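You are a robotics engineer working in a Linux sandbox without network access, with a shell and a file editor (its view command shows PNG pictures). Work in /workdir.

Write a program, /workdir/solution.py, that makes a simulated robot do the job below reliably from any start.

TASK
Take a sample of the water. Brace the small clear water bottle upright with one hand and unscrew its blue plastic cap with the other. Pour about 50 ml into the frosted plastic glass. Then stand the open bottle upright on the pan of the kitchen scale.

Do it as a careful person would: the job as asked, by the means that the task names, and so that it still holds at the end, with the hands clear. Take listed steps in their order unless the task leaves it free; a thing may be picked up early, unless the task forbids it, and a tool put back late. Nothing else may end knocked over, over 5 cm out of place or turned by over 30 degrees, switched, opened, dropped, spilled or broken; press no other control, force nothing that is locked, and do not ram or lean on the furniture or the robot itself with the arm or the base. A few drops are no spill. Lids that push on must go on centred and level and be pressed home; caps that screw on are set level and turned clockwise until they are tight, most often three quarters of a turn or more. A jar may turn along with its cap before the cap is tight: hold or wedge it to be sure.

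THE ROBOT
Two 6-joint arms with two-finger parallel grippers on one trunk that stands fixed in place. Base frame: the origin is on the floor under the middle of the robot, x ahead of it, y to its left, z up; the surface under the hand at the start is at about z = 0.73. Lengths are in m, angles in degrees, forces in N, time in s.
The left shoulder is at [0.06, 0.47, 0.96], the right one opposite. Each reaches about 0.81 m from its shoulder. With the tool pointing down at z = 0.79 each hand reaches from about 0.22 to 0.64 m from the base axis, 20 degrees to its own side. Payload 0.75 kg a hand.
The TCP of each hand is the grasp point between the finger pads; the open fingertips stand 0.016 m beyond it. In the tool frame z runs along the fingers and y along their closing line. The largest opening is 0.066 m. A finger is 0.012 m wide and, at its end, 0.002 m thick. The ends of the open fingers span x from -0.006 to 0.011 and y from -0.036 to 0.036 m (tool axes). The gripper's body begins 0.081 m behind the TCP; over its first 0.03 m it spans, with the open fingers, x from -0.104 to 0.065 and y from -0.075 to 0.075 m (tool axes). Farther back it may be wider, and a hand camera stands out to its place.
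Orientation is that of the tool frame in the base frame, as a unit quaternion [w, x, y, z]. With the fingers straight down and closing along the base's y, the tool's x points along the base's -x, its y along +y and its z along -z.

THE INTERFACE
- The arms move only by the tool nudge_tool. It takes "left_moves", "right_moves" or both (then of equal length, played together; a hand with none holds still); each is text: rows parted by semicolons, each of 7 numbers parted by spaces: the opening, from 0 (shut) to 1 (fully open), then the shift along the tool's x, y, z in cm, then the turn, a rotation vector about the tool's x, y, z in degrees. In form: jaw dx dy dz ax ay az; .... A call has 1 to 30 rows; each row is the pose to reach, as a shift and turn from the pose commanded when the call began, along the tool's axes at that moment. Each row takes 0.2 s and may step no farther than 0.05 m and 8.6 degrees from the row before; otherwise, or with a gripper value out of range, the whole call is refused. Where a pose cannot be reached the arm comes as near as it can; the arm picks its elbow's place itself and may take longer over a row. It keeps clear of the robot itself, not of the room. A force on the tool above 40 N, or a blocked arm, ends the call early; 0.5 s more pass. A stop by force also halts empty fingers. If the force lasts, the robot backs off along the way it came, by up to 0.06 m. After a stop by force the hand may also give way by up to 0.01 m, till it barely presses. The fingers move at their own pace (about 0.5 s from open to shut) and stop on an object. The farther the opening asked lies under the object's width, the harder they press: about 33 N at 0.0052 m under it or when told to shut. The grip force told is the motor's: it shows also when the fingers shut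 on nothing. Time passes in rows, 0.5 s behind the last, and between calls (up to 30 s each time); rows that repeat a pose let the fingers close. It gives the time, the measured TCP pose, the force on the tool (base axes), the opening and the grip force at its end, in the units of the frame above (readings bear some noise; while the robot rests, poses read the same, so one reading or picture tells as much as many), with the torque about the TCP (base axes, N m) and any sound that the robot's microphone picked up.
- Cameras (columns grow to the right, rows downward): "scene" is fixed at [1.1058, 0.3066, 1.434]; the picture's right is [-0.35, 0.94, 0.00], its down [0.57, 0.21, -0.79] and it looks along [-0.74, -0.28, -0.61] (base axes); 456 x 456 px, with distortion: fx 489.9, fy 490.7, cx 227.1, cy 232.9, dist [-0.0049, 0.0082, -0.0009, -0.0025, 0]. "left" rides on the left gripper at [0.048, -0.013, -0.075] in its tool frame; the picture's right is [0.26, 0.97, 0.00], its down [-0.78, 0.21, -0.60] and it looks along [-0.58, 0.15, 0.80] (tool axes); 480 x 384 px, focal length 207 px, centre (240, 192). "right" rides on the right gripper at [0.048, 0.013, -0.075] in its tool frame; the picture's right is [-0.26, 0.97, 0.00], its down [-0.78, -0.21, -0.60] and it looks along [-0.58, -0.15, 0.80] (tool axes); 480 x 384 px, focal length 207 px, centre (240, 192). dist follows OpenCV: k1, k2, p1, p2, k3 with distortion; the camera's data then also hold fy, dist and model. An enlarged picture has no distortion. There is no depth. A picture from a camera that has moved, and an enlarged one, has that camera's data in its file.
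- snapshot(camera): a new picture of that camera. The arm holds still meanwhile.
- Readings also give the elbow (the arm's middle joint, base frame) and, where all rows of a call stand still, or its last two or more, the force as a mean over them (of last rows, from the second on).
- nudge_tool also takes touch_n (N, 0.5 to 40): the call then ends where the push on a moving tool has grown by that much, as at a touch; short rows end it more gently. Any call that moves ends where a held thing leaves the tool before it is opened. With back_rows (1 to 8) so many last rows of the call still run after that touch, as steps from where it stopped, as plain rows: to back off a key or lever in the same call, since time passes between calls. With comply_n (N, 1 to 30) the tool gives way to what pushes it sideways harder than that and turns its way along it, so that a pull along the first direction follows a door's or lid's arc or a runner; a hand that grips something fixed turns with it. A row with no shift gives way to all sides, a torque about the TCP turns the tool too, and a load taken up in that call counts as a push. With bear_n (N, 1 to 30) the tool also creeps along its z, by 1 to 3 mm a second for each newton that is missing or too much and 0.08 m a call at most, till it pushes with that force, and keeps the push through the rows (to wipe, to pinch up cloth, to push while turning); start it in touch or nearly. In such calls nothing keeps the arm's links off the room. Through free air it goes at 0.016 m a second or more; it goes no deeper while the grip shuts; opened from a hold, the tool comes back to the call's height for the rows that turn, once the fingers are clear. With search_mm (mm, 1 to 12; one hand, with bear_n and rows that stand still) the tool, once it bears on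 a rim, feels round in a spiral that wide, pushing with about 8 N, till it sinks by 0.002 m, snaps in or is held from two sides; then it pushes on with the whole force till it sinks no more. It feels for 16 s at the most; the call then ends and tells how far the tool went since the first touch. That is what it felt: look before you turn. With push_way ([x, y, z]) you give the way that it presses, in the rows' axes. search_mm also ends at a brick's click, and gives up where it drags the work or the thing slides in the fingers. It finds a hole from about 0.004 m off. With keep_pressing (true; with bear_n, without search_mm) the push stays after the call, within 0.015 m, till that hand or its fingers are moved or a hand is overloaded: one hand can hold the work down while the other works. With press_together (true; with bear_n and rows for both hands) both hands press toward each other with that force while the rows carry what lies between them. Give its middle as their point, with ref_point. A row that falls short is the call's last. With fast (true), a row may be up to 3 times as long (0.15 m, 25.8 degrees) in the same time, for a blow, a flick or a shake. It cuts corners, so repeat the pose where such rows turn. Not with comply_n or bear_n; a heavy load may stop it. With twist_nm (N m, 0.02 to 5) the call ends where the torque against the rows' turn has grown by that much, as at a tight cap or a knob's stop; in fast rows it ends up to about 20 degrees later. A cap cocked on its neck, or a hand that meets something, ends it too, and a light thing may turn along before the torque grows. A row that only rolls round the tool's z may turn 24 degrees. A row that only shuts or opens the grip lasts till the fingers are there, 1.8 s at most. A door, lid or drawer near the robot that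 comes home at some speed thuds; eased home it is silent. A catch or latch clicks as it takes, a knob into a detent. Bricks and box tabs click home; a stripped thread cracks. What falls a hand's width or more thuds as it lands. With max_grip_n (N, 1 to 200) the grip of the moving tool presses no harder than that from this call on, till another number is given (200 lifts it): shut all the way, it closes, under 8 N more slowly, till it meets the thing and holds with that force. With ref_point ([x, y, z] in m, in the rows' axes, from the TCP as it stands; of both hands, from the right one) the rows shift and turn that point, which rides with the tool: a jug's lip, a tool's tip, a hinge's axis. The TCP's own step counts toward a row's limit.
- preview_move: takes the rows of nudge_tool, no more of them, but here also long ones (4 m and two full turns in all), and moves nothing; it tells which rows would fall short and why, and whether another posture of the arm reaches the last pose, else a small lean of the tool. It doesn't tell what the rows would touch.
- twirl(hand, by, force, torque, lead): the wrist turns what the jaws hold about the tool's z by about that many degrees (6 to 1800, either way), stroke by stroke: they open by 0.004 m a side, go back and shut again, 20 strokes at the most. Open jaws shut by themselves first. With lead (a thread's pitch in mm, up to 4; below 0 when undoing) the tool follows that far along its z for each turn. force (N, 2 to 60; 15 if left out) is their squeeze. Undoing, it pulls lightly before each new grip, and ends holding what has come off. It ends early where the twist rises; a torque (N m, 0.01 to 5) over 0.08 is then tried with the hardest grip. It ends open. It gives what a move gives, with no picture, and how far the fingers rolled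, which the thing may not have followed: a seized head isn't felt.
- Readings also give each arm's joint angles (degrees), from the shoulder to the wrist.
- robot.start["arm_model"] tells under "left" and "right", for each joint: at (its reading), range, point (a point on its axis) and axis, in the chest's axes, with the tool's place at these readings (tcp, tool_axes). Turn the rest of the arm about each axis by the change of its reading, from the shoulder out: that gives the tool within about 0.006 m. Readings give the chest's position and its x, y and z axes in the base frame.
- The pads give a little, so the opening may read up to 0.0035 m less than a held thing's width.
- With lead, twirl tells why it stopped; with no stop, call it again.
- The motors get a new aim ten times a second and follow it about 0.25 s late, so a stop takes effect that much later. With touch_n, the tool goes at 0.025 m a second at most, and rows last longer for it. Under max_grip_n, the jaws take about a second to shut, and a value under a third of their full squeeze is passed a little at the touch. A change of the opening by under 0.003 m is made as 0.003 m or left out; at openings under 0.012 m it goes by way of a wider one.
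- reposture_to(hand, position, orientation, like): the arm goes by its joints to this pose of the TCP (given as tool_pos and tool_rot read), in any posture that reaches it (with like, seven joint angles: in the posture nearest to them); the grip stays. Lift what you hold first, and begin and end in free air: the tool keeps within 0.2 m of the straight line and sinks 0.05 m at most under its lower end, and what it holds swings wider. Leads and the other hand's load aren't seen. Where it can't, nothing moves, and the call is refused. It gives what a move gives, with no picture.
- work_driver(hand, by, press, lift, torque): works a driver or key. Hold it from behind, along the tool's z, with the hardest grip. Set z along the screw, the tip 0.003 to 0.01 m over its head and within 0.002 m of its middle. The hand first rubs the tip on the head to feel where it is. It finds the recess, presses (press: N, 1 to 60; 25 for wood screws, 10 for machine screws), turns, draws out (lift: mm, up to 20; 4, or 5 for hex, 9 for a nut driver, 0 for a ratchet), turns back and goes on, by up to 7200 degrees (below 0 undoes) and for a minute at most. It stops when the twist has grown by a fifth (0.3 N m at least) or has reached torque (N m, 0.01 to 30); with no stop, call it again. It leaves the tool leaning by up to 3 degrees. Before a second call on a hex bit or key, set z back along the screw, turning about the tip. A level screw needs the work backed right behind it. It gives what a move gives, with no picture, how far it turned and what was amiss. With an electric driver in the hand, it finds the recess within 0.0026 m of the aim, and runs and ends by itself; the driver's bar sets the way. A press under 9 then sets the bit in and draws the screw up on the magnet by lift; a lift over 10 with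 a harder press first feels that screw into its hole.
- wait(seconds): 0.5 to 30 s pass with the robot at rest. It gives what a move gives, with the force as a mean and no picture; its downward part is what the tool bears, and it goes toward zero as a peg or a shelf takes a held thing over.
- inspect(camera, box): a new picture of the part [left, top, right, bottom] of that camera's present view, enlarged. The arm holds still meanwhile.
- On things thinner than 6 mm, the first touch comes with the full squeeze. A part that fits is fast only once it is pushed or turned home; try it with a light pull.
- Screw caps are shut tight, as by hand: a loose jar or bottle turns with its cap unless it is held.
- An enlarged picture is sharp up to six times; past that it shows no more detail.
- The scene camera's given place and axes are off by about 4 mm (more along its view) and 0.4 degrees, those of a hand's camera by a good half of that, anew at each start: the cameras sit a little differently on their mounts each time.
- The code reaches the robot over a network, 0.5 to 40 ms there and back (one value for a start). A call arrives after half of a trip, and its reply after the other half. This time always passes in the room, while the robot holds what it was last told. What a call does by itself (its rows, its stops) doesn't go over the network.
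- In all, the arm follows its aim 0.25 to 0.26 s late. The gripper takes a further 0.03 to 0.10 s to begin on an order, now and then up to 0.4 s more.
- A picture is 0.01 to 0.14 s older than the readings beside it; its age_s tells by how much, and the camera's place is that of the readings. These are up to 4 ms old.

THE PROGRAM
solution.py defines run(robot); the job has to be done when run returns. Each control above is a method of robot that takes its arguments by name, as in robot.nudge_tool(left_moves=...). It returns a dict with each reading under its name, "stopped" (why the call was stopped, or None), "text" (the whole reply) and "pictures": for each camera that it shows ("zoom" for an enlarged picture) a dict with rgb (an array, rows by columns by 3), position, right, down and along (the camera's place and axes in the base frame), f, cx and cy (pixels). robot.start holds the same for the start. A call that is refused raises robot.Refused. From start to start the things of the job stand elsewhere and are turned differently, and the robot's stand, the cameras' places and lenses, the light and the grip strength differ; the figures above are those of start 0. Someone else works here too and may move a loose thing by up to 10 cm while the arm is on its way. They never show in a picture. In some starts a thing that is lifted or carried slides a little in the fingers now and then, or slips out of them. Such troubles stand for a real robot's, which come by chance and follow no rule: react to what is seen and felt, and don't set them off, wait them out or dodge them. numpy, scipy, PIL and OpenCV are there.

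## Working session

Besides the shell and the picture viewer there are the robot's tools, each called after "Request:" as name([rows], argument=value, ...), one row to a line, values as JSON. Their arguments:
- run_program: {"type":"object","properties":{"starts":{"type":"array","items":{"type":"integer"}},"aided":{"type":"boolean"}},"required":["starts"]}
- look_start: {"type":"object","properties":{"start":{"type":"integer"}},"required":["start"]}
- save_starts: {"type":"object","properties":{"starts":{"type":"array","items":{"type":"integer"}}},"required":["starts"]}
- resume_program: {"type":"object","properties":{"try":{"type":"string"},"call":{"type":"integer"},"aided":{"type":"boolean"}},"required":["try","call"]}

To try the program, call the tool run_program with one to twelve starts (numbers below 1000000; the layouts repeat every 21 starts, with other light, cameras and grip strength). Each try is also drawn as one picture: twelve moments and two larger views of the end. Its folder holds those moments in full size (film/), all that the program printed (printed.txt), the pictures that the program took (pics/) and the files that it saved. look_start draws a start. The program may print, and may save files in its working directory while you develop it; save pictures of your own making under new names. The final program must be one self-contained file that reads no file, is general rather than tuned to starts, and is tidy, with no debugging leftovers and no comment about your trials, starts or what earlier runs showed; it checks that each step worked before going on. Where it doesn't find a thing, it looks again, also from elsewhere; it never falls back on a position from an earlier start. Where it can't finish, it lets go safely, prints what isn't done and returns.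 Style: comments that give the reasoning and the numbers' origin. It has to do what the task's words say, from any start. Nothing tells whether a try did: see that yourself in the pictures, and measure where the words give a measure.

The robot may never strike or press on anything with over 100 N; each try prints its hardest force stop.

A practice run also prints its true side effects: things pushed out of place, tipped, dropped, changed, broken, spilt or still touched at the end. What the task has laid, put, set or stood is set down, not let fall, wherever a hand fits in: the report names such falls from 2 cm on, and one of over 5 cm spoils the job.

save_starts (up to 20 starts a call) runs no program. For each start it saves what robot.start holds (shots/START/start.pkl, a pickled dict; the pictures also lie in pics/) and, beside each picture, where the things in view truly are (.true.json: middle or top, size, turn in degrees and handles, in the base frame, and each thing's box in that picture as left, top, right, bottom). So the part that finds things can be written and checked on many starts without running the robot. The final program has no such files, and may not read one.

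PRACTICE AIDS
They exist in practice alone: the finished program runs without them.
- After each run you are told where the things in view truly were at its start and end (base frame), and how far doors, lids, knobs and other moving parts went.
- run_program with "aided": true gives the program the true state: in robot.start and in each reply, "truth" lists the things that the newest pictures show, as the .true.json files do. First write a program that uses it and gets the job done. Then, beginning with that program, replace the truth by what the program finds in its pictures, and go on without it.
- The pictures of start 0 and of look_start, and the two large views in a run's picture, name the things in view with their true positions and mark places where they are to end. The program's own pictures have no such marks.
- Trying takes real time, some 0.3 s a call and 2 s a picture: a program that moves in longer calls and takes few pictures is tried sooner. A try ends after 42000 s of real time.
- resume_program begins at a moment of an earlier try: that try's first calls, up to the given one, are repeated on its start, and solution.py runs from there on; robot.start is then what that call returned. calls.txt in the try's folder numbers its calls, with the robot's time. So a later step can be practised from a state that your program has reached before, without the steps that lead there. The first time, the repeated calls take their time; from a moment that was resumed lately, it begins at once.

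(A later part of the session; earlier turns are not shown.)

View /workdir/dev/v.png

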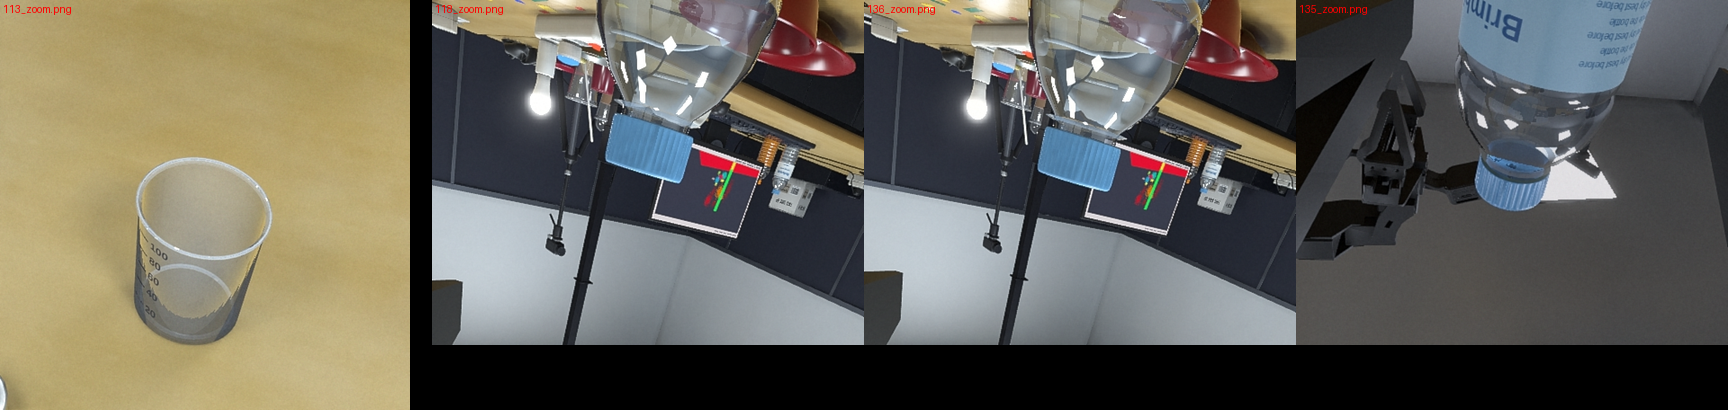

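```bash
cd /workdir; ls; ls src dev runs | head -100; cat dev/build.sh; cat src/a_head.py src/b_see.py
```

```text
dev
pics
runs
shots
solution.py
src
start0
dev:
__pycache__
build.sh
cal.txt
ed.py
lib0.py
lib1.py
m0.png
m12.png
main.py
mont.py
pour0.py
state.pkl
summ.py
t1.py
t2.py
t3.py
t4.py
t5.py
t6.py
t7.py
t8.py
t9.py
util.py
v.png
v2.png
wrap.py

runs:
003_start7
004_start8
005_start29
005_start50
005_start8
006_start0
006_start13
006_start4
007_start8
008_start8
009_start8
010_start8
011_start8
012_start0
012_start1
012_start10
012_start12
012_start15
012_start19
012_start2
012_start3
012_start5
012_start6
012_start7
012_start9
013_start0
013_start8
014_start8
015_start0
015_start8

src:
a_head.py
b_see.py
c_arm.py
d_cal.py
e_bench.py
g_job.py
#!/bin/bash
cd /workdir; cat src/[a-y]_*.py > dev/main.py; cat dev/main.py "$@" > solution.py
"""Take a water sample: open the bottle, pour 50 ml into the glass, stand the bottle on the scale.

The left hand braces, pours and sets down, because only it reaches both the glass and the scale.
The right hand unscrews the cap and then lends its camera to watch the water rise. Lengths are in
m, volumes in ml, and angles in degrees except for joint angles and rotation vectors (radians).
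"""
import copy
import itertools
import time

import cv2
import numpy as np
from scipy.optimize import least_squares
from scipy.spatial.transform import Rotation

SAMPLE_ML = 50.0
TABLE = 0.73
UP = np.array([0.0, 0.0, 1.0])

# Sizes of the things, measured on the things themselves; heights count from each one's foot.
BOTTLE_RADIUS, BOTTLE_HEIGHT, MOUTH_RADIUS = 0.031, 0.192, 0.012
CAP_RADIUS, CAP_HEIGHT, CAP_MIDDLE = 0.015, 0.0155, 0.188
GLASS_RIM_RADIUS, GLASS_FOOT_RADIUS, GLASS_HEIGHT = 0.0283, 0.0235, 0.0655
SCALE_WIDTH, SCALE_LENGTH, SCALE_HEIGHT = 0.17, 0.22, 0.018
PAN_SHIFT = 0.018  # the pan's middle lies this far from the scale's, away from the display

# The level at which each thing is sighted: the cap's middle, the glass's rim, the scale's top.
LEVEL = {"cap": TABLE + CAP_MIDDLE, "glass": TABLE + GLASS_HEIGHT, "scale": TABLE + SCALE_HEIGHT}

# Middle and half size of the stretch of table that the hands can reach.
REACH_MIDDLE, REACH_HALF = np.array([0.5, 0.0]), np.array([0.33, 0.55])


class Unfinished(Exception):
    """A step failed for good."""


# ---------------------------------------------------------------------------------- geometry

def unit(vector):
    return vector / np.linalg.norm(vector, axis=-1, keepdims=True)


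def rotation(vector):
    return cv2.Rodrigues(np.asarray(vector, float))[0]


def rotation_vector(matrix):
    return Rotation.from_matrix(matrix).as_rotvec()


def heading(azimuth):
    """The level unit vector that points this many degrees left of straight ahead."""
    return np.array([np.cos(np.radians(azimuth)), np.sin(np.radians(azimuth)), 0.0])


def azimuth_of(vector):
    return np.degrees(np.arctan2(vector[1], vector[0]))


def tool_axes(azimuth, pitch):
    """A tool that points along a heading, pitched down, with its closing line level."""
    y = heading(azimuth + 90)
    z = heading(azimuth) * np.cos(np.radians(pitch)) - UP * np.sin(np.radians(pitch))
    return np.column_stack([np.cross(y, z), y, z])


def ring(radius, height=0.0, count=48):
    angles = np.linspace(0, 2 * np.pi, count, endpoint=False)
    return np.column_stack([radius * np.cos(angles), radius * np.sin(angles), np.full(count, height)])


def level_grid(middle, half, height, cell):
    """Points on a level plane, indexed [along x, along y]."""
    half = np.broadcast_to(half, 2)
    x, y = (np.arange(middle[i] - half[i], middle[i] + half[i], cell) for i in (0, 1))
    return np.stack(np.broadcast_arrays(x[:, None], y[None, :], height), axis=-1)


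def gap_on_table(a, b):
    return np.linalg.norm((a - b)[..., :2], axis=-1)


# ---------------------------------------------------------------------------------- seeing

class View:
    """A picture as a pinhole camera sees it, with that camera's place and axes."""

    def __init__(self, picture, camera=None):
        self.camera, self.joints, self.age = camera, None, picture.get("age_s", 0.0)
        self.rgb, self.f = np.asarray(picture["rgb"]), picture["f"]
        self.centre = np.array([picture["cx"], picture["cy"]])
        if picture.get("dist") is not None:
            cx, cy = self.centre
            lens = np.array([[self.f, 0, cx], [0, picture["fy"], cy], [0, 0, 1]])
            ideal = np.array([[self.f, 0, cx], [0, self.f, cy], [0, 0, 1]])
            self.rgb = cv2.undistort(self.rgb, lens, np.array(picture["dist"]), None, ideal)
        self.size = np.array(self.rgb.shape[1::-1])
        # As the robot reports them; Calibration.correct puts the true ones beside them.
        self.read_position = self.position = np.array(picture["position"], float)
        self.read_axes = self.axes = np.column_stack([picture[k] for k in ("right", "down", "along")])

    def depth(self, points):
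        return (points - self.position) @ self.axes[:, 2]

    def project(self, points):
        local = (points - self.position) @ self.axes
        return self.centre + self.f * local[..., :2] / np.maximum(local[..., 2:], 1e-4)

    def ray(self, pixel):
        """The line of sight through a pixel, scaled to a depth of 1."""
        return self.axes @ np.append((pixel - self.centre) / self.f, 1.0)

    def shows(self, points):
        pixels = self.project(points)
        return np.all((pixels > 1) & (pixels < self.size - 1), axis=-1)

    def logs(self, blur=0.7):
        """Log colour, in which shade and exposure only add a constant."""
        return np.log(cv2.GaussianBlur(self.rgb.astype(np.float32), (0, 0), blur) + 6)


def sample(image, pixels):
    """The image at a 2-D array of pixel positions; a pixel's middle lies at a half."""
    return cv2.remap(image, np.float32(pixels - 0.5), None, cv2.INTER_LINEAR,
                     borderMode=cv2.BORDER_REPLICATE)


def peaks(score, count, apart):
    """Indices of the highest separate maxima of a map."""
    highest = cv2.dilate(score, np.ones((apart, apart), np.uint8))
    found = np.argwhere((score >= highest) & (score > 0))
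    return found[np.argsort(-score[tuple(found.T)])[:count]]


def fit_outline(view, image, shape, point, response, floor):
    """Shift a known convex shape in space till its outline lies on the picture's edges.

    response turns colour profiles across the outline into edge strengths. The shape's apparent
    size gives its distance. Returns its place and the share of the outline that was found.
    """
    normals = ring(1.0)[:, :2]
    for reach in (0.35, 0.2, 0.12):  # in half widths of the shape, as the fit closes in
        pixels = view.project(point + shape)
        radius = np.ptp(pixels, axis=0).max() / 2
        if not 3 < radius < view.size.max():
            return point, 0.0
        step = max(0.35, radius / 80)
        outermost = np.argmax(pixels @ normals.T, axis=0)
        count = int(max(reach * radius, 2.0) / step)
        width = int(round(max(0.07 * radius, 1.4) / step))  # of a blurred edge, in steps
        offsets = np.arange(-count - width, count + width + 1) * step
        profiles = sample(image, pixels[outermost, None] + normals[:, None] * offsets[:, None])
        strength = response(profiles[:, :-2 * width], profiles[:, width:-width], profiles[:, 2 * width:])
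        strength = cv2.GaussianBlur(strength, (0, 1), width / 2)
        found = (strength.max(axis=1) > floor) & view.shows(point + shape[outermost])
        if found.sum() < 12:
            return point, 0.0
        edges = np.sum(pixels[outermost] * normals, axis=1) + offsets[width + strength.argmax(axis=1)]
        slack = max(0.5, 0.025 * radius)

        def misses(place):
            return (np.sum(view.project(place + shape[outermost]) * normals, axis=1) - edges)[found]

        point = least_squares(misses, point, x_scale=1e-3, loss="cauchy", f_scale=slack, max_nfev=15).x
    return point, np.sum(np.abs(misses(point)) < 1.5 * slack) / len(normals)


def cap_colour(view):
    """How much each pixel is of the cap's sky blue, from 0 to 0.7.

    In log colour the cap has 0.55 to 1.1 more blue than red, and green lies about two thirds of
    the way up to blue. The label is paler; other blue things have far less green. Where bright
    light clips the blue, the green stands in for it.
    """
    red, green, blue = np.moveaxis(view.logs(), 2, 0)
    depth = np.maximum(blue - red, (green - red) / 0.64 * (blue > np.log(230)))
    return np.clip(depth - 2.5 * np.abs(green - red - 0.64 * depth), 0, 0.7) * (blue > np.log(70))


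def guess_cap(view, middle, half):
    """Rough places of cap-sized patches of the cap's colour, the bluest first."""
    colour = cap_colour(view)
    for floor in (0.5, 0.35, 0.24):
        mask = cv2.morphologyEx(np.uint8(colour > floor), cv2.MORPH_OPEN, np.ones((3, 3), np.uint8))
        _, _, stats, centres = cv2.connectedComponentsWithStats(mask)
        for index in 1 + np.argsort(-stats[1:, cv2.CC_STAT_AREA])[:12]:
            area, ray = stats[index, cv2.CC_STAT_AREA], view.ray(centres[index] + 0.5)
            # The cap shows about 7 cm2 from any side, which tells a patch's distance roughly.
            sight = ray * view.f * np.sqrt(7e-4 / area)
            drop = LEVEL["cap"] - view.position[2]
            if area > 20 and abs(sight[2] - drop) < 0.03 + 0.5 * abs(drop):
                yield view.position + (sight * drop / sight[2] if drop < -0.3 else sight)


def fit_cap(view, guess):
    shape = np.vstack([ring(CAP_RADIUS, -CAP_HEIGHT / 2), ring(CAP_RADIUS, CAP_HEIGHT / 2)])

    def edge(inner, _, outer):
        """A change of colour, weighted by how much it leads out of the cap's blue."""
        change = np.minimum(np.linalg.norm(inner[..., :3] - outer[..., :3], axis=-1), 1.2)
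        return change * np.minimum(inner[..., 3] / 0.25, 1) * (1 - np.minimum(outer[..., 3] / 0.35, 0.75))

    return fit_outline(view, np.dstack([view.logs(), np.float32(cap_colour(view))]), shape, guess, edge, 0.04)


def guess_glass(view, middle, half):
    """Rough places of thin bright rings of the rim's size, the clearest first.

    The rim is the one part of the frosted glass that shows in any light, and best in blue, where
    the yellow wood behind it is darkest.
    """
    cell = 0.0015
    grid = level_grid(middle, half + 0.04, LEVEL["glass"], cell)
    pixels_per_m = view.f / max(view.depth(grid[len(grid) // 2, grid.shape[1] // 2]), 0.15)
    width = 2 * int(max(1.0, 0.003 * pixels_per_m)) + 1  # about 6 mm, three times the rim's
    ridges = cv2.morphologyEx(view.logs(max(0.6, 0.0004 * pixels_per_m))[..., 2],
                              cv2.MORPH_TOPHAT, np.ones((width, width), np.uint8))
    plan = sample(np.minimum(ridges, 0.12), view.project(grid)) * view.shows(grid)
    x, y = np.mgrid[-28:29, -28:29] * cell
    score = np.zeros(plan.shape, np.float32)
    for radius in GLASS_RIM_RADIUS * np.array([0.92, 1.0, 1.08]):  # a hand's height may be off
        off = np.hypot(x, y) - radius
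        on, beside = np.exp(-(off / 0.0016) ** 2), np.exp(-((np.abs(off) - 0.006) / 0.002) ** 2)
        score = np.maximum(score, cv2.filter2D(plan, -1, on / on.sum() - beside / beside.sum()))
    return [grid[tuple(index)] for index in peaks(score, 6, 15)]


def fit_glass(view, guess):
    def ridge(inner, on, outer):
        """Brighter than both sides, or on a glare at least brighter than the darker one."""
        return np.minimum(on - 0.7 * np.maximum(inner, outer) - 0.3 * np.minimum(inner, outer), 0.3)

    return fit_outline(view, view.logs()[..., 2], ring(GLASS_RIM_RADIUS, count=192), guess, ridge, 0.02)


def table_colours(view, grid):
    """For points of a level plane: log colour, warmth (wood 1, grey 0) and whether they show."""
    logs = sample(view.logs(), view.project(grid))
    warmth = logs[..., 0] - logs[..., 2]
    seen = view.shows(grid) & (logs[..., 1] > np.log(50))  # darker than that is the robot
    wood = seen & (warmth > 0.3)
    return logs, warmth / (np.median(warmth[wood]) if wood.any() else 0.7), seen


def match_scale(view, middle, half=0.04):
    """The pan's middle and a score: a grey oblong amid wood, with display and button at one end.

    The steel mirrors the room and looks anything from slate to white, so only its lack of colour
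    counts. The display has 0.06 more log green than the steel, unless glare washes it out; the
    button is black in any light.
    """
    cell = 0.004
    grid = level_grid(middle, half + 0.14, LEVEL["scale"], cell)
    logs, warmth, seen = table_colours(view, grid)
    grey = np.float32(np.clip(3.5 * (0.45 - warmth), -1, 1) * seen)
    green = np.float32(np.clip(logs @ [-0.5, 1, -0.5], -0.06, 0.12) * (grey > 0.5))
    dark = cv2.morphologyEx(logs[..., 1], cv2.MORPH_BLACKHAT, np.ones((7, 7), np.uint8))
    dark = np.float32(np.minimum(dark, 0.5) * view.shows(grid))
    x, y = np.mgrid[-40:41, -40:41] * cell

    def contrast(image, on, off):
        return cv2.filter2D(image, -1, on / on.sum() - off / off.sum())

    best = (middle, 0.0)
    for yaw in range(0, 360, 6):
        way = heading(yaw)  # from the display toward the pan
        along, across = x * way[0] + y * way[1], x * way[1] - y * way[0]
        outside = np.maximum(np.abs(along) - SCALE_LENGTH / 2, np.abs(across) - SCALE_WIDTH / 2)
        # Display (60 x 24 mm) and button (18 mm, 55 mm to its side) lie 87 mm from the middle.
        display = (np.abs(along + 0.087) < 0.012) & (np.abs(across) < 0.03)
        button = np.hypot(along + 0.087, across - 0.055) < 0.009
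        steel = (outside < -0.005) & (along > -0.065) & (along < -0.03)
        outline = contrast(grey, (outside < 0) & (outside > -0.025), (outside > 0.004) & (outside < 0.025))
        marks = contrast(green, display, steel) / 0.07 + contrast(dark, button, steel) / 0.7
        score = outline / 2 * np.clip(0.3 + marks, 0, 1)
        index = np.unravel_index(np.argmax(score), score.shape)
        if score[index] > best[1]:
            best = (grid[index] + PAN_SHIFT * way, score[index])
    return best


def guess_scale(view, middle, half):
    pan, score = match_scale(view, middle, half)
    return [pan] if score > 0.2 else []


GUESS = {"cap": guess_cap, "glass": guess_glass, "scale": guess_scale}
FIT = {"cap": fit_cap, "glass": fit_glass, "scale": match_scale}


def find(view, thing, middle, half):
    """Where a close view shows the thing, within half of middle on the table; or None."""
    best, best_score = None, 0.5  # at least half of the outline has to show
    for guess in GUESS[thing](view, middle, half):
        point, score = FIT[thing](view, guess)
        # A look-alike of another size comes out at the wrong height. Allowed are 25 mm for a hand
        # that is not yet calibrated and 6% for the apparent size.
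        slack = 0.06 * np.abs(point - view.position)
        if score > best_score and np.all(np.abs(point - np.append(middle[:2], LEVEL[thing]))
                                         < slack + [half, half, 0.025]):
            best, best_score = point, score
    return best
```

```bash
cd /workdir; cat src/c_arm.py src/d_cal.py
```

```text
# ---------------------------------------------------------------------------------- the arms

JOINTS = [0, 1, 3, 4, 5, 6]  # the third of the seven joints told is a dummy
WRIST_PITCH = 4

# Friction holds a joint till its command is this far ahead (half the width of its dead band).
# These are the low ends of what the readings show, since too much would overshoot.
DEAD_BAND = np.radians([0.1, 0.9, 0.35, 0.15, 0.2, 0.15])
SAG = np.radians([0.0, -1.2, 0.0, 0.0, 0.0, 0.0])  # the middle of that band under the arm's weight
STILL = np.radians(0.12)  # a joint that is to move less than this keeps its side of the band


class Interrupted(Unfinished):
    """A move was stopped, or cannot be made from here."""


class Arm:
    """One arm, commanded in true poses: the readings' errors and the joints' lag are made up for."""

    def __init__(self, bench, side):
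        self.bench, self.side = bench, side
        start = bench.robot.start
        model, chest = start["arm_model"][side], np.array(start["chest position"])
        self.zero, self.limits = np.radians(model["at"])[JOINTS], np.radians(model["range"])[JOINTS]
        self.pivots, self.spins = np.array(model["point"])[JOINTS] + chest, unit(np.array(model["axis"])[JOINTS])
        self.tcp = np.array(model["tcp"]) + chest
        self.tool = Rotation.from_matrix(np.transpose(model["tool_axes"])).as_matrix()
        self.shoulder = self.pivots[1]
        self.error = np.zeros(len(ARM_SPREAD))  # kept up to date by Calibration
        self.read(start)
        self.aim, self.sag, self.way = self.joints, SAG.copy(), np.zeros(6)
        self.commanded, self.opening = None, 1.0
        view, (place, axes) = View(start["pictures"][side]), self.chain(self.joints)[:2]
        self.eye, self.eye_axes = (view.position - place) @ axes, axes.T @ view.axes

    def read(self, reply):
        """Take in the readings. The joints are told to 0.1 degree only; the pose refines them."""
        w, x, y, z = reply[self.side + "_tool_rot"]
        self.joints = self.inverse(np.array(reply[self.side + "_tool_pos"]),
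                                   Rotation.from_quat([x, y, z, w]).as_matrix(),
                                   np.radians(reply[self.side + "_joint angles"])[JOINTS])[0]
        self.gap = reply[self.side + "_finger_gap"]

    def chain(self, joints, error=None):
        """The tool's place and axes, and each joint's axis and pivot: as read, or with an error."""
        turn, shift = np.eye(3), np.zeros(3)
        if error is not None:
            joints, turn = joints + error[:6], rotation([error[6], error[7], 0])
            shift = self.shoulder - turn @ self.shoulder + error[8:11]
        spins, pivots = np.empty((6, 3)), np.empty((6, 3))
        for i in range(6):
            spins[i], pivots[i] = turn @ self.spins[i], turn @ self.pivots[i] + shift
            turn = turn @ rotation(self.spins[i] * (joints[i] - self.zero[i]))
            shift = pivots[i] - turn @ self.pivots[i]
        return turn @ self.tcp + shift, turn @ self.tool, spins, pivots

    def inverse(self, place, axes, joints, error=None):
        """Joints for a pose by damped least squares, and what is left over (a radian as 0.2 m)."""
        for _ in range(40):
            at, turned, spins, pivots = self.chain(joints, error)
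            miss = np.append(place - at, 0.2 * cv2.Rodrigues(axes @ turned.T)[0])
            if np.linalg.norm(miss) < 3e-5:
                break
            jacobian = np.vstack([np.cross(spins, at - pivots).T, 0.2 * spins.T])
            step = jacobian.T @ np.linalg.solve(jacobian @ jacobian.T + 2e-5 * np.eye(6), miss)
            joints = np.clip(joints + step * min(1.0, 0.4 / np.abs(step).max()), *self.limits.T)
        return joints, np.linalg.norm(miss)

    def pose(self, joints=None):
        """The tool's true place and axes, now or at given joints."""
        return self.chain(self.joints if joints is None else joints, self.error)[:2]

    def bearing(self, point):
        return azimuth_of(point - self.shoulder)

    def posture(self, point, wrist_pitch):
        """Rough joints for reaching toward a point, to start a search from."""
        return np.radians([self.bearing(point) * np.sign(self.spins[0, 2]), 25, 95, 0, wrist_pitch, 0])

    def from_above(self, place, pitch=90.0, roll=0.0, spare=0.0):
        """Joints that point the tool down and outward at a place, the wrist rolled left; or None."""
        path = self.solve([(place, tool_axes(self.bearing(place), pitch))], self.posture(place, 60), spare)
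        if path is None:
            return None
        _, axes, spins, _ = self.chain(path[0])
        return np.append(path[0][:5], np.radians(roll) * -np.sign(spins[5] @ axes[:, 2]))

    def solve(self, poses, seed=None, spare=0.0):
        """Joints for a row of true poses, or None unless all can be followed in one posture.

        The robot drops rows where the wrist or the elbow is nearly straight, so both keep 12
        degrees from that; spare adds to the margins when a plan has to allow for corrections.
        """
        joints, path = self.aim if seed is None else seed, []
        bent = np.sign(joints[WRIST_PITCH])
        for place, axes in poses:
            joints, miss = self.inverse(place, axes, joints, self.error)
            room = np.degrees(np.minimum(joints - self.limits[:, 0], self.limits[:, 1] - joints))
            if (miss > 5e-4 or room.min() < 3 + spare / 2 or room[2] < 12 + spare
                    or np.degrees(joints[WRIST_PITCH]) * bent < 12 + spare):
                return None
            path.append(joints)
        return path

    def play(self, path, **options):
        """Go through these joint angles, one to a row, with the command ahead by each joint's lag."""
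        if self.commanded is None:
            self.swing(self.joints)
        began, steady, steps, pose = self.joints, self.joints, [], self.commanded
        for joints in path:
            moving = np.abs(joints - steady) > STILL
            self.way = np.where(moving, np.sign(joints - steady), self.way)
            steady = np.where(moving, joints, steady)
            # Crossing the dead band lengthens a row, which may step 0.05 m and 8.6 degrees at most.
            steps += between(pose, self.chain(joints + self.sag + self.way * DEAD_BAND)[:2], 0.048, 8.3)
            pose = steps[-1]
        self.aim = path[-1]
        for first in range(0, len(steps), 30):
            origin, frame = self.commanded
            rows = [[self.opening, *(100 * (place - origin) @ frame), *np.degrees(rotation_vector(frame.T @ axes))]
                    for place, axes in steps[first:first + 30]]
            text = "; ".join(" ".join(f"{value:.3f}" for value in row) for row in rows)
            reply = self.bench.call("nudge_tool", **{self.side + "_moves": text}, **options)
            self.commanded = steps[first + len(rows) - 1]
            astray = np.linalg.norm(self.chain(self.joints)[0] - self.commanded[0]) > 0.06
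            if reply["stopped"] or astray:
                self.commanded, self.aim = None, self.joints
                raise Interrupted(f"the {self.side} arm stopped: {reply['stopped'] or 'it fell short'}")
        # What a joint has missed by shows its sag, if it has moved or is yet to start moving.
        miss = self.aim - self.joints
        telling = (miss * self.way > 0) | ((self.joints - began) * self.way > STILL)
        self.sag = np.clip(self.sag + 0.8 * miss * telling, SAG - 0.06, SAG + 0.06)

    def swing(self, joints):
        """Go by the joints, through a straight wrist if need be; this also resets the command."""
        place, axes = self.chain(joints + self.sag)[:2]
        x, y, z, w = Rotation.from_matrix(axes).as_quat().tolist()
        reply = self.bench.call("reposture_to", hand=self.side, position=place.tolist(), orientation=[w, x, y, z],
                                like=np.insert(np.degrees(joints), 2, 0.0).tolist())
        if reply["stopped"]:
            self.commanded, self.aim = None, self.joints
            raise Interrupted(f"the {self.side} arm stopped: {reply['stopped']}")
        self.commanded, self.aim, self.way = (place, axes), joints, np.zeros(6)

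    def follow(self, poses, hold=1):
        path = self.solve(poses)
        if path is None:
            raise Interrupted(f"the {self.side} arm cannot reach {np.round(poses[-1][0], 2)}")
        self.play(path + path[-1:] * hold)

    def move(self, place, axes=None, step=0.025, turn=6.0):
        """Go straight to a true pose, by at most step and turn in each row of 0.2 s."""
        start = self.pose(self.aim)
        self.follow(between(start, (place, start[1] if axes is None else axes), step, turn))

    def shift(self, offset, step=0.025):
        self.move(self.pose(self.aim)[0] + offset, step=step)

    def glide(self, joints):
        """Go by the joints without changing posture, which takes the tool round the shoulder."""
        count = int(np.degrees(np.abs(joints - self.aim) * [2.2, 2.2, 1.6, 1, 1, 1]).max() / 7) + 1
        self.play(list(np.linspace(self.aim, joints, count + 1)[1:]) + [joints])

    def off_aim(self):
        return self.pose()[0] - self.pose(self.aim)[0]

    def settle(self, within=0.0012):
        """Repeat the aim till the joints have come to it."""
        for _ in range(6):
            if np.linalg.norm(self.off_aim()) < within and np.abs(self.joints - self.aim).max() < 0.012:
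                return
            self.play([self.aim] * 2)

    def grip(self, force):
        """Shut the fingers, which takes 1 s under a force limit and may begin 0.5 s late."""
        self.opening = 0.0
        self.play([self.aim] * 8, max_grip_n=force)

    def release(self):
        self.opening = 1.0
        self.play([self.aim] * 5)


def between(start, end, step, turn):
    """Poses along the straight way from one pose to another, the last one included."""
    shift, spin = end[0] - start[0], rotation_vector(end[1] @ start[1].T)
    count = int(max(np.linalg.norm(shift) / step, np.degrees(np.linalg.norm(spin)) / turn)) + 1
    return [(start[0] + shift * k / count, rotation(spin * k / count) @ start[1]) for k in range(1, count + 1)]


# ---------------------------------------------------------------------------------- calibration

# A hand lies up to 3 cm and 7 degrees from where it is read. That comes down to a few constants,
# whose usual sizes are: six joint zeros, the tilt (2) and shift (3) of the arm's foot, and the
# shift (3) and turn (3) of its camera on the mount. The scene camera has only a shift and a turn.
ARM_SPREAD = np.array([*np.radians([1.3, 0.5, 0.8, 3.0, 1.8, 1.5, 0.3, 0.3]), 0.005, 0.005, 0.0015,
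                       *[0.0023] * 3, *np.radians([0.25] * 3)])
SCENE_SPREAD = np.array([*[0.005] * 3, *np.radians([0.4] * 3)])
FINGERTIP = np.array([0.007, 0.0337, 0.016])  # the corner of an open finger that the camera sees


def sighting_weights(sight, across, along):
    """The matrix that turns a sighting's miss into standard deviations."""
    lengthwise = np.outer(unit(sight), unit(sight))
    return (np.eye(3) - lengthwise) / across + lengthwise / along


class Calibration:
    """Finds the errors of arms and cameras, and the things' places, from all sightings together.

    The unknowns are one vector: both arms' errors, the scene camera's, and a place for each
    spot at which a thing has stood.
    """

    def __init__(self, arms):
        self.arms = arms
        self.spread = np.concatenate([ARM_SPREAD, ARM_SPREAD, SCENE_SPREAD])
        self.prior, self.state = np.zeros(len(self.spread)), np.zeros(len(self.spread))
        self.covariance = np.diag(self.spread ** 2)
        size = len(ARM_SPREAD)
        self.part = {"left": slice(0, size), "right": slice(size, 2 * size), "scene": slice(2 * size, len(self.spread))}
        self.spots, self.sightings = {}, []

    def where(self, thing):
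        return self.state[self.spots[thing]].copy()

    def camera(self, name, joints, read_position):
        """The turn that corrects a camera's axes, its true place, and how that depends on the errors.

        The last is a function that gives, for a point fixed to the camera, its shift by each error.
        """
        error, eye3 = self.state[self.part[name]], np.eye(3)
        if name == "scene":
            eye = read_position + error[:3]
            return rotation(error[3:]), eye, lambda point: np.vstack([eye3, np.cross(eye3, point - eye)]).T
        arm = self.arms[name]
        read_place, read_axes = arm.chain(joints)[:2]
        place, axes, spins, pivots = arm.chain(joints, error)
        eye = place + axes @ ((read_position - read_place) @ read_axes + error[11:14])
        return axes @ rotation(error[14:]) @ read_axes.T, eye, lambda point: np.vstack([
            np.cross(spins, point - pivots), np.cross(eye3[:2], point - arm.shoulder), eye3,
            axes.T, np.cross(axes.T, point - eye)]).T

    def correct(self, view):
        turn, view.position, _ = self.camera(view.camera, view.joints, view.read_position)
        view.axes = turn @ view.read_axes
        return view

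    def weigh(self, sighting):
        """A sighting's miss in standard deviations, and its derivative by the unknowns."""
        name, joints, read_position, sight, spot, noise = sighting
        turn, eye, sensitivity = self.camera(name, joints, read_position)
        seen, jacobian = eye + turn @ sight, np.zeros((3, len(self.state)))
        jacobian[:, self.part[name]] = sensitivity(seen)
        if isinstance(spot, slice):
            target, jacobian[:, spot] = self.state[spot], -np.eye(3)
        else:  # a point of the hand itself, which tells of the camera's mount alone
            place, axes = self.arms[name].pose(joints)
            target, jacobian[:, self.part[name].start:self.part[name].stop - 6] = place + axes @ spot, 0.0
        weights = sighting_weights(turn @ sight, *noise)
        return weights @ (seen - target), weights @ jacobian

    def sighting(self, view, point, spot):
        """Bearings are good to about 0.2 degree, and distances, from apparent size, to 1.5%."""
        sight = view.read_axes @ ((point - view.position) @ view.axes)
        distance = np.linalg.norm(sight)
        across = np.hypot(0.0003, (0.001 if view.camera == "scene" else 0.0035) * distance)
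        return view.camera, view.joints, view.read_position, sight, spot, (across, np.hypot(0.002, 0.015 * distance))

    def new_spot(self, thing, point):
        """From here on the thing stands elsewhere; only its level is known, to 1.5 mm."""
        self.spots[thing] = slice(len(self.state), len(self.state) + 3)
        point = np.append(point[:2], LEVEL[thing])
        self.prior, self.state = np.append(self.prior, point), np.append(self.state, point)
        self.spread = np.append(self.spread, [0.1, 0.1, 0.0015])
        self.solve()

    def add(self, view, thing, point):
        """Take in a sighting. One that misses by five standard deviations means the thing has moved."""
        moved = thing not in self.spots
        if not moved:
            miss, jacobian = self.weigh(self.sighting(view, point, self.spots[thing]))
            moved = miss @ np.linalg.solve(np.eye(3) + jacobian @ self.covariance @ jacobian.T, miss) > 25
        if moved:
            self.new_spot(thing, point)
        self.sightings.append(self.sighting(view, point, self.spots[thing]))
        self.solve()
        return moved

    def add_fingertips(self, view):
        """Sight the open fingers' corners: the bottle leaves them only 2 mm on either side."""
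        place, axes = self.arms[view.camera].pose(view.joints)
        _, patches = cv2.connectedComponents(cv2.morphologyEx(
            np.uint8(view.rgb.max(axis=2) < 85), cv2.MORPH_OPEN, np.ones((2, 2), np.uint8)))
        for side in ([1, 1, 1], [1, -1, 1]):
            corner, beyond, inside = (view.project(place + axes @ ((FINGERTIP + off) * side)) for off in (
                np.zeros(3), [0.001, -0.0005, 0.001], [-0.003, 0.005, -0.012]))
            finger = patches[int(inside[1]), int(inside[0])]
            pixels = np.argwhere(patches == finger)[:, ::-1] + 0.5
            pixels = pixels[np.abs(pixels - corner).max(axis=1) < 25]
            if finger and len(pixels):
                tip = pixels[np.argmax(pixels @ (beyond - corner))]
                if np.linalg.norm(tip - corner) < 14:  # three times what the mount is usually off
                    seen = view.position + view.ray(tip) * view.depth(place + axes @ (FINGERTIP * side))
                    self.sightings.append((*self.sighting(view, seen, FINGERTIP * side)[:5], (0.0005, 0.02)))
        self.solve()

    def solve(self):
        """Gauss-Newton; after the first round, sightings that do not fit lose their weight."""
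        for round_number in range(3):
            normal, pull = np.diag(self.spread ** -2.0), (self.prior - self.state) / self.spread ** 2
            for sighting in self.sightings:
                miss, jacobian = self.weigh(sighting)
                new = round_number == 0 and sighting is self.sightings[-1]
                weight = 1.0 if new else 1 / (1 + miss @ miss / 12)
                normal += weight * jacobian.T @ jacobian
                pull -= weight * jacobian.T @ miss
            self.covariance = np.linalg.inv(normal)
            self.state = self.state + self.covariance @ pull
            for name, arm in self.arms.items():
                arm.error = self.state[self.part[name]]

    def worth(self, arm, joints, things):
        """How much sightings of these things from this posture would tell, in nats."""
        place, axes = arm.chain(joints)[:2]
        turn, eye, _ = self.camera(arm.side, joints, place + axes @ arm.eye)
        rows = [np.zeros((0, len(self.state)))]
        for thing in things:
            sight = turn.T @ (self.where(thing) - eye)
            noise = np.linalg.norm(sight) * np.array([0.0035, 0.015])
            rows.append(self.weigh((arm.side, joints, place + axes @ arm.eye, sight, self.spots[thing], noise))[1])
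        jacobian = np.vstack(rows)
        return np.linalg.slogdet(np.eye(len(jacobian)) + jacobian @ self.covariance @ jacobian.T)[1] / 2
```

```bash
cd /workdir; cat src/e_bench.py
```

```text
# ---------------------------------------------------------------------------------- looking round

SAFE_HEIGHT = TABLE + 0.30  # clears the bottle by 9 cm, which allows for an uncalibrated hand
OUTLINE_RADIUS = {"cap": CAP_RADIUS, "glass": GLASS_RIM_RADIUS, "scale": SCALE_LENGTH / 2}


class Bench:
    """The robot, and what it knows of the table."""

    def __init__(self, robot):
        self.robot, self.clock = robot, robot.start["time_s"] - time.process_time()
        self.left, self.right = Arm(self, "left"), Arm(self, "right")
        self.arms = {"left": self.left, "right": self.right}
        self.calibration = Calibration(self.arms)
        self.where = self.calibration.where
        self.first = {name: self.view(name, picture) for name, picture in robot.start["pictures"].items()}
        self.overviews = list(self.first.values())

    def call(self, control, **arguments):
        try:
            reply = getattr(self.robot, control)(**arguments)
        except self.robot.Refused as refusal:
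            raise Interrupted(f"{control} was refused: {refusal}") from None
        self.clock += 0.02  # a middling trip over the network; pictures come without the time
        if "time_s" in reply:
            self.clock = reply["time_s"] - time.process_time()
            for arm in self.arms.values():
                arm.read(reply)
        return reply

    @property
    def now(self):
        """The room's time, which runs on while the program computes."""
        return self.clock + time.process_time()

    def pause(self, seconds):
        time.sleep(seconds)
        self.clock += seconds

    def view(self, camera, picture):
        view = View(picture, camera)
        if camera in self.arms:  # the arm may have crept since its last reading
            arm = self.arms[camera]
            axes = view.read_axes @ arm.eye_axes.T
            view.joints = arm.inverse(view.read_position - axes @ arm.eye, axes, arm.joints)[0]
        return self.calibration.correct(view)

    def outlook(self, camera, joints=None):
        """A camera's geometry, now or at given joints, without taking a picture."""
        view = copy.copy(self.first[camera])
        if camera in self.arms:
            arm = self.arms[camera]
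            view.joints = arm.joints if joints is None else joints
            place, axes = arm.chain(view.joints)[:2]
            view.read_position, view.read_axes = place + axes @ arm.eye, axes @ arm.eye_axes
        return self.calibration.correct(view)

    def snapshot(self, camera):
        return self.view(camera, self.call("snapshot", camera=camera)["pictures"][camera])

    def close_up(self, camera, point, half):
        """An enlarged picture that reaches half to each side of a point; None if that is out of view."""
        view = self.outlook(camera)
        if not view.shows(point):
            return None
        pixel, reach = view.project(point), max(half * view.f / view.depth(point), 24)
        box = np.clip([pixel - reach, pixel + reach], 0, view.size).astype(int).ravel().tolist()
        return self.view(camera, self.call("inspect", camera=camera, box=box)["pictures"]["zoom"])

    def in_sight(self, arm, joints, thing):
        """Whether the hand's camera would show the thing whole, past or between the open fingers."""
        points = self.where(thing) + ring(OUTLINE_RADIUS[thing] + 0.012, count=8)
        place, axes = arm.pose(joints)
        rays = (points - place) @ axes - arm.eye
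        at_tips = arm.eye + rays * (FINGERTIP[2] - arm.eye[2]) / np.maximum(rays[:, 2:], 1e-4)
        free = (np.abs(at_tips[:, 1]) < FINGERTIP[1] - 0.003) | (at_tips[:, 0] > FINGERTIP[0] + 0.006)
        return np.all(free & self.outlook(arm.side, joints).shows(points))

    def sight(self, camera, thing, near=None, half=0.05):
        """Look for a thing round a place, by default its last one, and take the sighting in."""
        near = self.where(thing) if near is None else near
        view = self.close_up(camera, near, OUTLINE_RADIUS[thing] + half + 0.01)
        point = None if view is None else find(view, thing, near, half)
        if point is not None:
            self.calibration.add(view, thing, point)
        return point is not None

    def search(self, camera, thing, view=None):
        """Look for a thing at its last place, then all over a camera's view."""
        if thing in self.calibration.spots and self.sight(camera, thing):
            return True
        tried = []
        for guess in GUESS[thing](view or self.snapshot(camera), REACH_MIDDLE, REACH_HALF):
            if len(tried) < 4 and np.all(np.abs(guess[:2] - REACH_MIDDLE) < REACH_HALF) and all(
                    gap_on_table(guess, other) > 0.03 for other in tried):
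                if self.sight(camera, thing, guess):
                    return True
                tried.append(guess)
        return False

    def locate(self, thing, arms, view=None):
        """Find a thing with the scene camera, or else from above with these free hands."""
        if self.search("scene", thing, view):
            return
        for arm in arms:
            inward = arm.bearing(np.append(REACH_MIDDLE, 0))
            if thing in self.calibration.spots:
                inward = arm.bearing(self.where(thing))
            for swivel, reach, pitch in ((0, 0.45, 90), (0, 0.58, 65), (-22, 0.5, 75), (22, 0.5, 75)):
                place = np.append((arm.shoulder + reach * heading(inward + swivel))[:2], SAFE_HEIGHT + 0.04)
                joints = arm.from_above(place, pitch)
                if joints is not None and self.clear_of_other_hand(arm, place):
                    arm.glide(joints)
                    if self.search(arm.side, thing):
                        self.park(arm)
                        return
            self.park(arm)
        raise Unfinished(f"the {thing} is nowhere to be seen")

    def clear_of_other_hand(self, arm, place):
        """A hand with its camera reaches 0.13 m from its axis."""
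        other = self.left if arm is self.right else self.right
        return gap_on_table(place, other.pose()[0]) > 0.29

    def park(self, arm):
        """Raise a hand that points down and draw it in, where it hides least from the scene camera."""
        rise = SAFE_HEIGHT - arm.pose(arm.aim)[0][2]
        if rise > 0.03:
            arm.shift(UP * rise)
        eye, outward = self.outlook("scene").position, np.sign(arm.shoulder[1])
        lines = [unit(self.where(thing) - eye) for thing in self.calibration.spots] or [unit(UP * TABLE - eye)]

        def openness(joints):
            place, _, _, pivots = arm.chain(joints)
            parts = np.array([place, (place + pivots[4]) / 2, pivots[4], pivots[3], pivots[2]]) - eye
            return min(0.17, min(np.linalg.norm(np.cross(parts, line), axis=1).min() for line in lines))

        places = [np.append((arm.shoulder + 0.3 * heading(outward * swivel))[:2], SAFE_HEIGHT + 0.02)
                  for swivel in (-10, 15, 40, 65)]
        arm.glide(max((arm.from_above(place) for place in places), key=openness))

    def survey(self, arm, views):
        """Calibrate a hand by looking at cap and glass from the postures that tell the most."""
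        cap, glass = arm.bearing(self.where("cap")), arm.bearing(self.where("glass"))
        choices = []
        for bearing, (reach, pitch) in itertools.product(
                np.linspace(min(cap, glass) - 10, max(cap, glass) + 10, 5),
                ((0.32, 90), (0.42, 90), (0.51, 90), (0.45, 65), (0.6, 65))):
            place = np.append((arm.shoulder + reach * heading(bearing))[:2], SAFE_HEIGHT)
            joints = arm.from_above(place, pitch, spare=5)
            if joints is not None and self.clear_of_other_hand(arm, place):
                choices += [np.append(joints[:5], np.radians(roll)) for roll in range(-135, 136, 45)]
        for _ in range(views + 3):
            seen = [[thing for thing in ("cap", "glass") if self.in_sight(arm, joints, thing)] for joints in choices]
            best = np.argmax([self.calibration.worth(arm, *choice) for choice in zip(choices, seen)])
            arm.glide(choices.pop(best))
            self.overviews.append(self.snapshot(arm.side))
            self.calibration.add_fingertips(self.overviews[-1])
            found = False
            for thing in seen[best]:
                # The fixed camera first: a thing that someone has moved must not pass for an arm's error.
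                self.sight("scene", thing, half=0.11)
                found |= self.sight(arm.side, thing, half=0.07)
            views -= found
            if views == 0:
                return self.park(arm)
        raise Unfinished(f"the {arm.side} camera does not show cap and glass well enough to guide the hand")


class FreeTable:
    """Where the table is bare: some picture shows wood there. Anything else counts as a thing."""

    CELL = 0.01

    def __init__(self, bench):
        self.glass = bench.where("glass")
        self.grid = level_grid(REACH_MIDDLE, REACH_HALF + 0.1, TABLE, self.CELL)
        bare = np.zeros(self.grid.shape[:2], bool)
        for view in bench.overviews:
            _, warmth, seen = table_colours(bench.calibration.correct(view), self.grid)
            near = np.linalg.norm(self.grid - view.position, axis=-1) < (2.0 if view.camera == "scene" else 0.65)
            bare |= seen & near & (warmth > 0.5) & (warmth < 1.45)  # yellow paint is twice as warm
        # The bottle is going to leave its spot, and glass and scale are reckoned with by their shapes.
        bare |= (gap_on_table(self.grid, bench.where("cap")) < 0.06) | (gap_on_table(self.grid, self.glass) < 0.05)
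        bare = cv2.morphologyEx(np.uint8(bare), cv2.MORPH_CLOSE, np.ones((2, 2), np.uint8))
        low = bare | (gap_on_table(self.grid, bench.where("scale")) < 0.165)
        self.to_any, self.to_tall = (cv2.distanceTransform(mask, cv2.DIST_L2, 5) * self.CELL for mask in (bare, low))

    def look_up(self, distances, points):
        cells = np.round((points[..., :2] - self.grid[0, 0, :2]) / self.CELL).astype(int)
        cells = np.clip(cells, 0, np.array(distances.shape) - 1)
        return distances[cells[..., 0], cells[..., 1]]

    def room(self, points):
        """How far it is from points on the table to the nearest thing."""
        return np.minimum(self.look_up(self.to_any, points), gap_on_table(points, self.glass) - GLASS_RIM_RADIUS)

    def clearance(self, points):
        """How near points in the air come to anything; things not known are taken as 5 cm high."""
        x, z = points[:, 0], points[:, 2]
        return min(np.min(z - LEVEL["scale"]),
                   np.maximum(x - 0.19, z - 0.855).min(),  # the robot's own platform
                   np.maximum(gap_on_table(points, self.glass) - GLASS_RIM_RADIUS, z - LEVEL["glass"]).min(),
                   np.maximum(self.look_up(self.to_tall, points) - self.CELL, z - TABLE - 0.05).min())


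def box_points(x, y, z):
    return np.array(list(itertools.product(*(np.linspace(low, high, int((high - low) / 0.03) + 2)
                                             for low, high in (x, y, z)))))


# Fingers, the gripper's body with its cameras, and the wrist, in tool axes.
HAND = np.vstack([box_points((-0.012, 0.012), (-0.05, 0.05), (-0.06, 0.016)),
                  box_points((-0.104, 0.065), (-0.075, 0.075), (-0.111, -0.081)),
                  box_points((-0.045, 0.045), (-0.045, 0.045), (-0.24, -0.13))])
```

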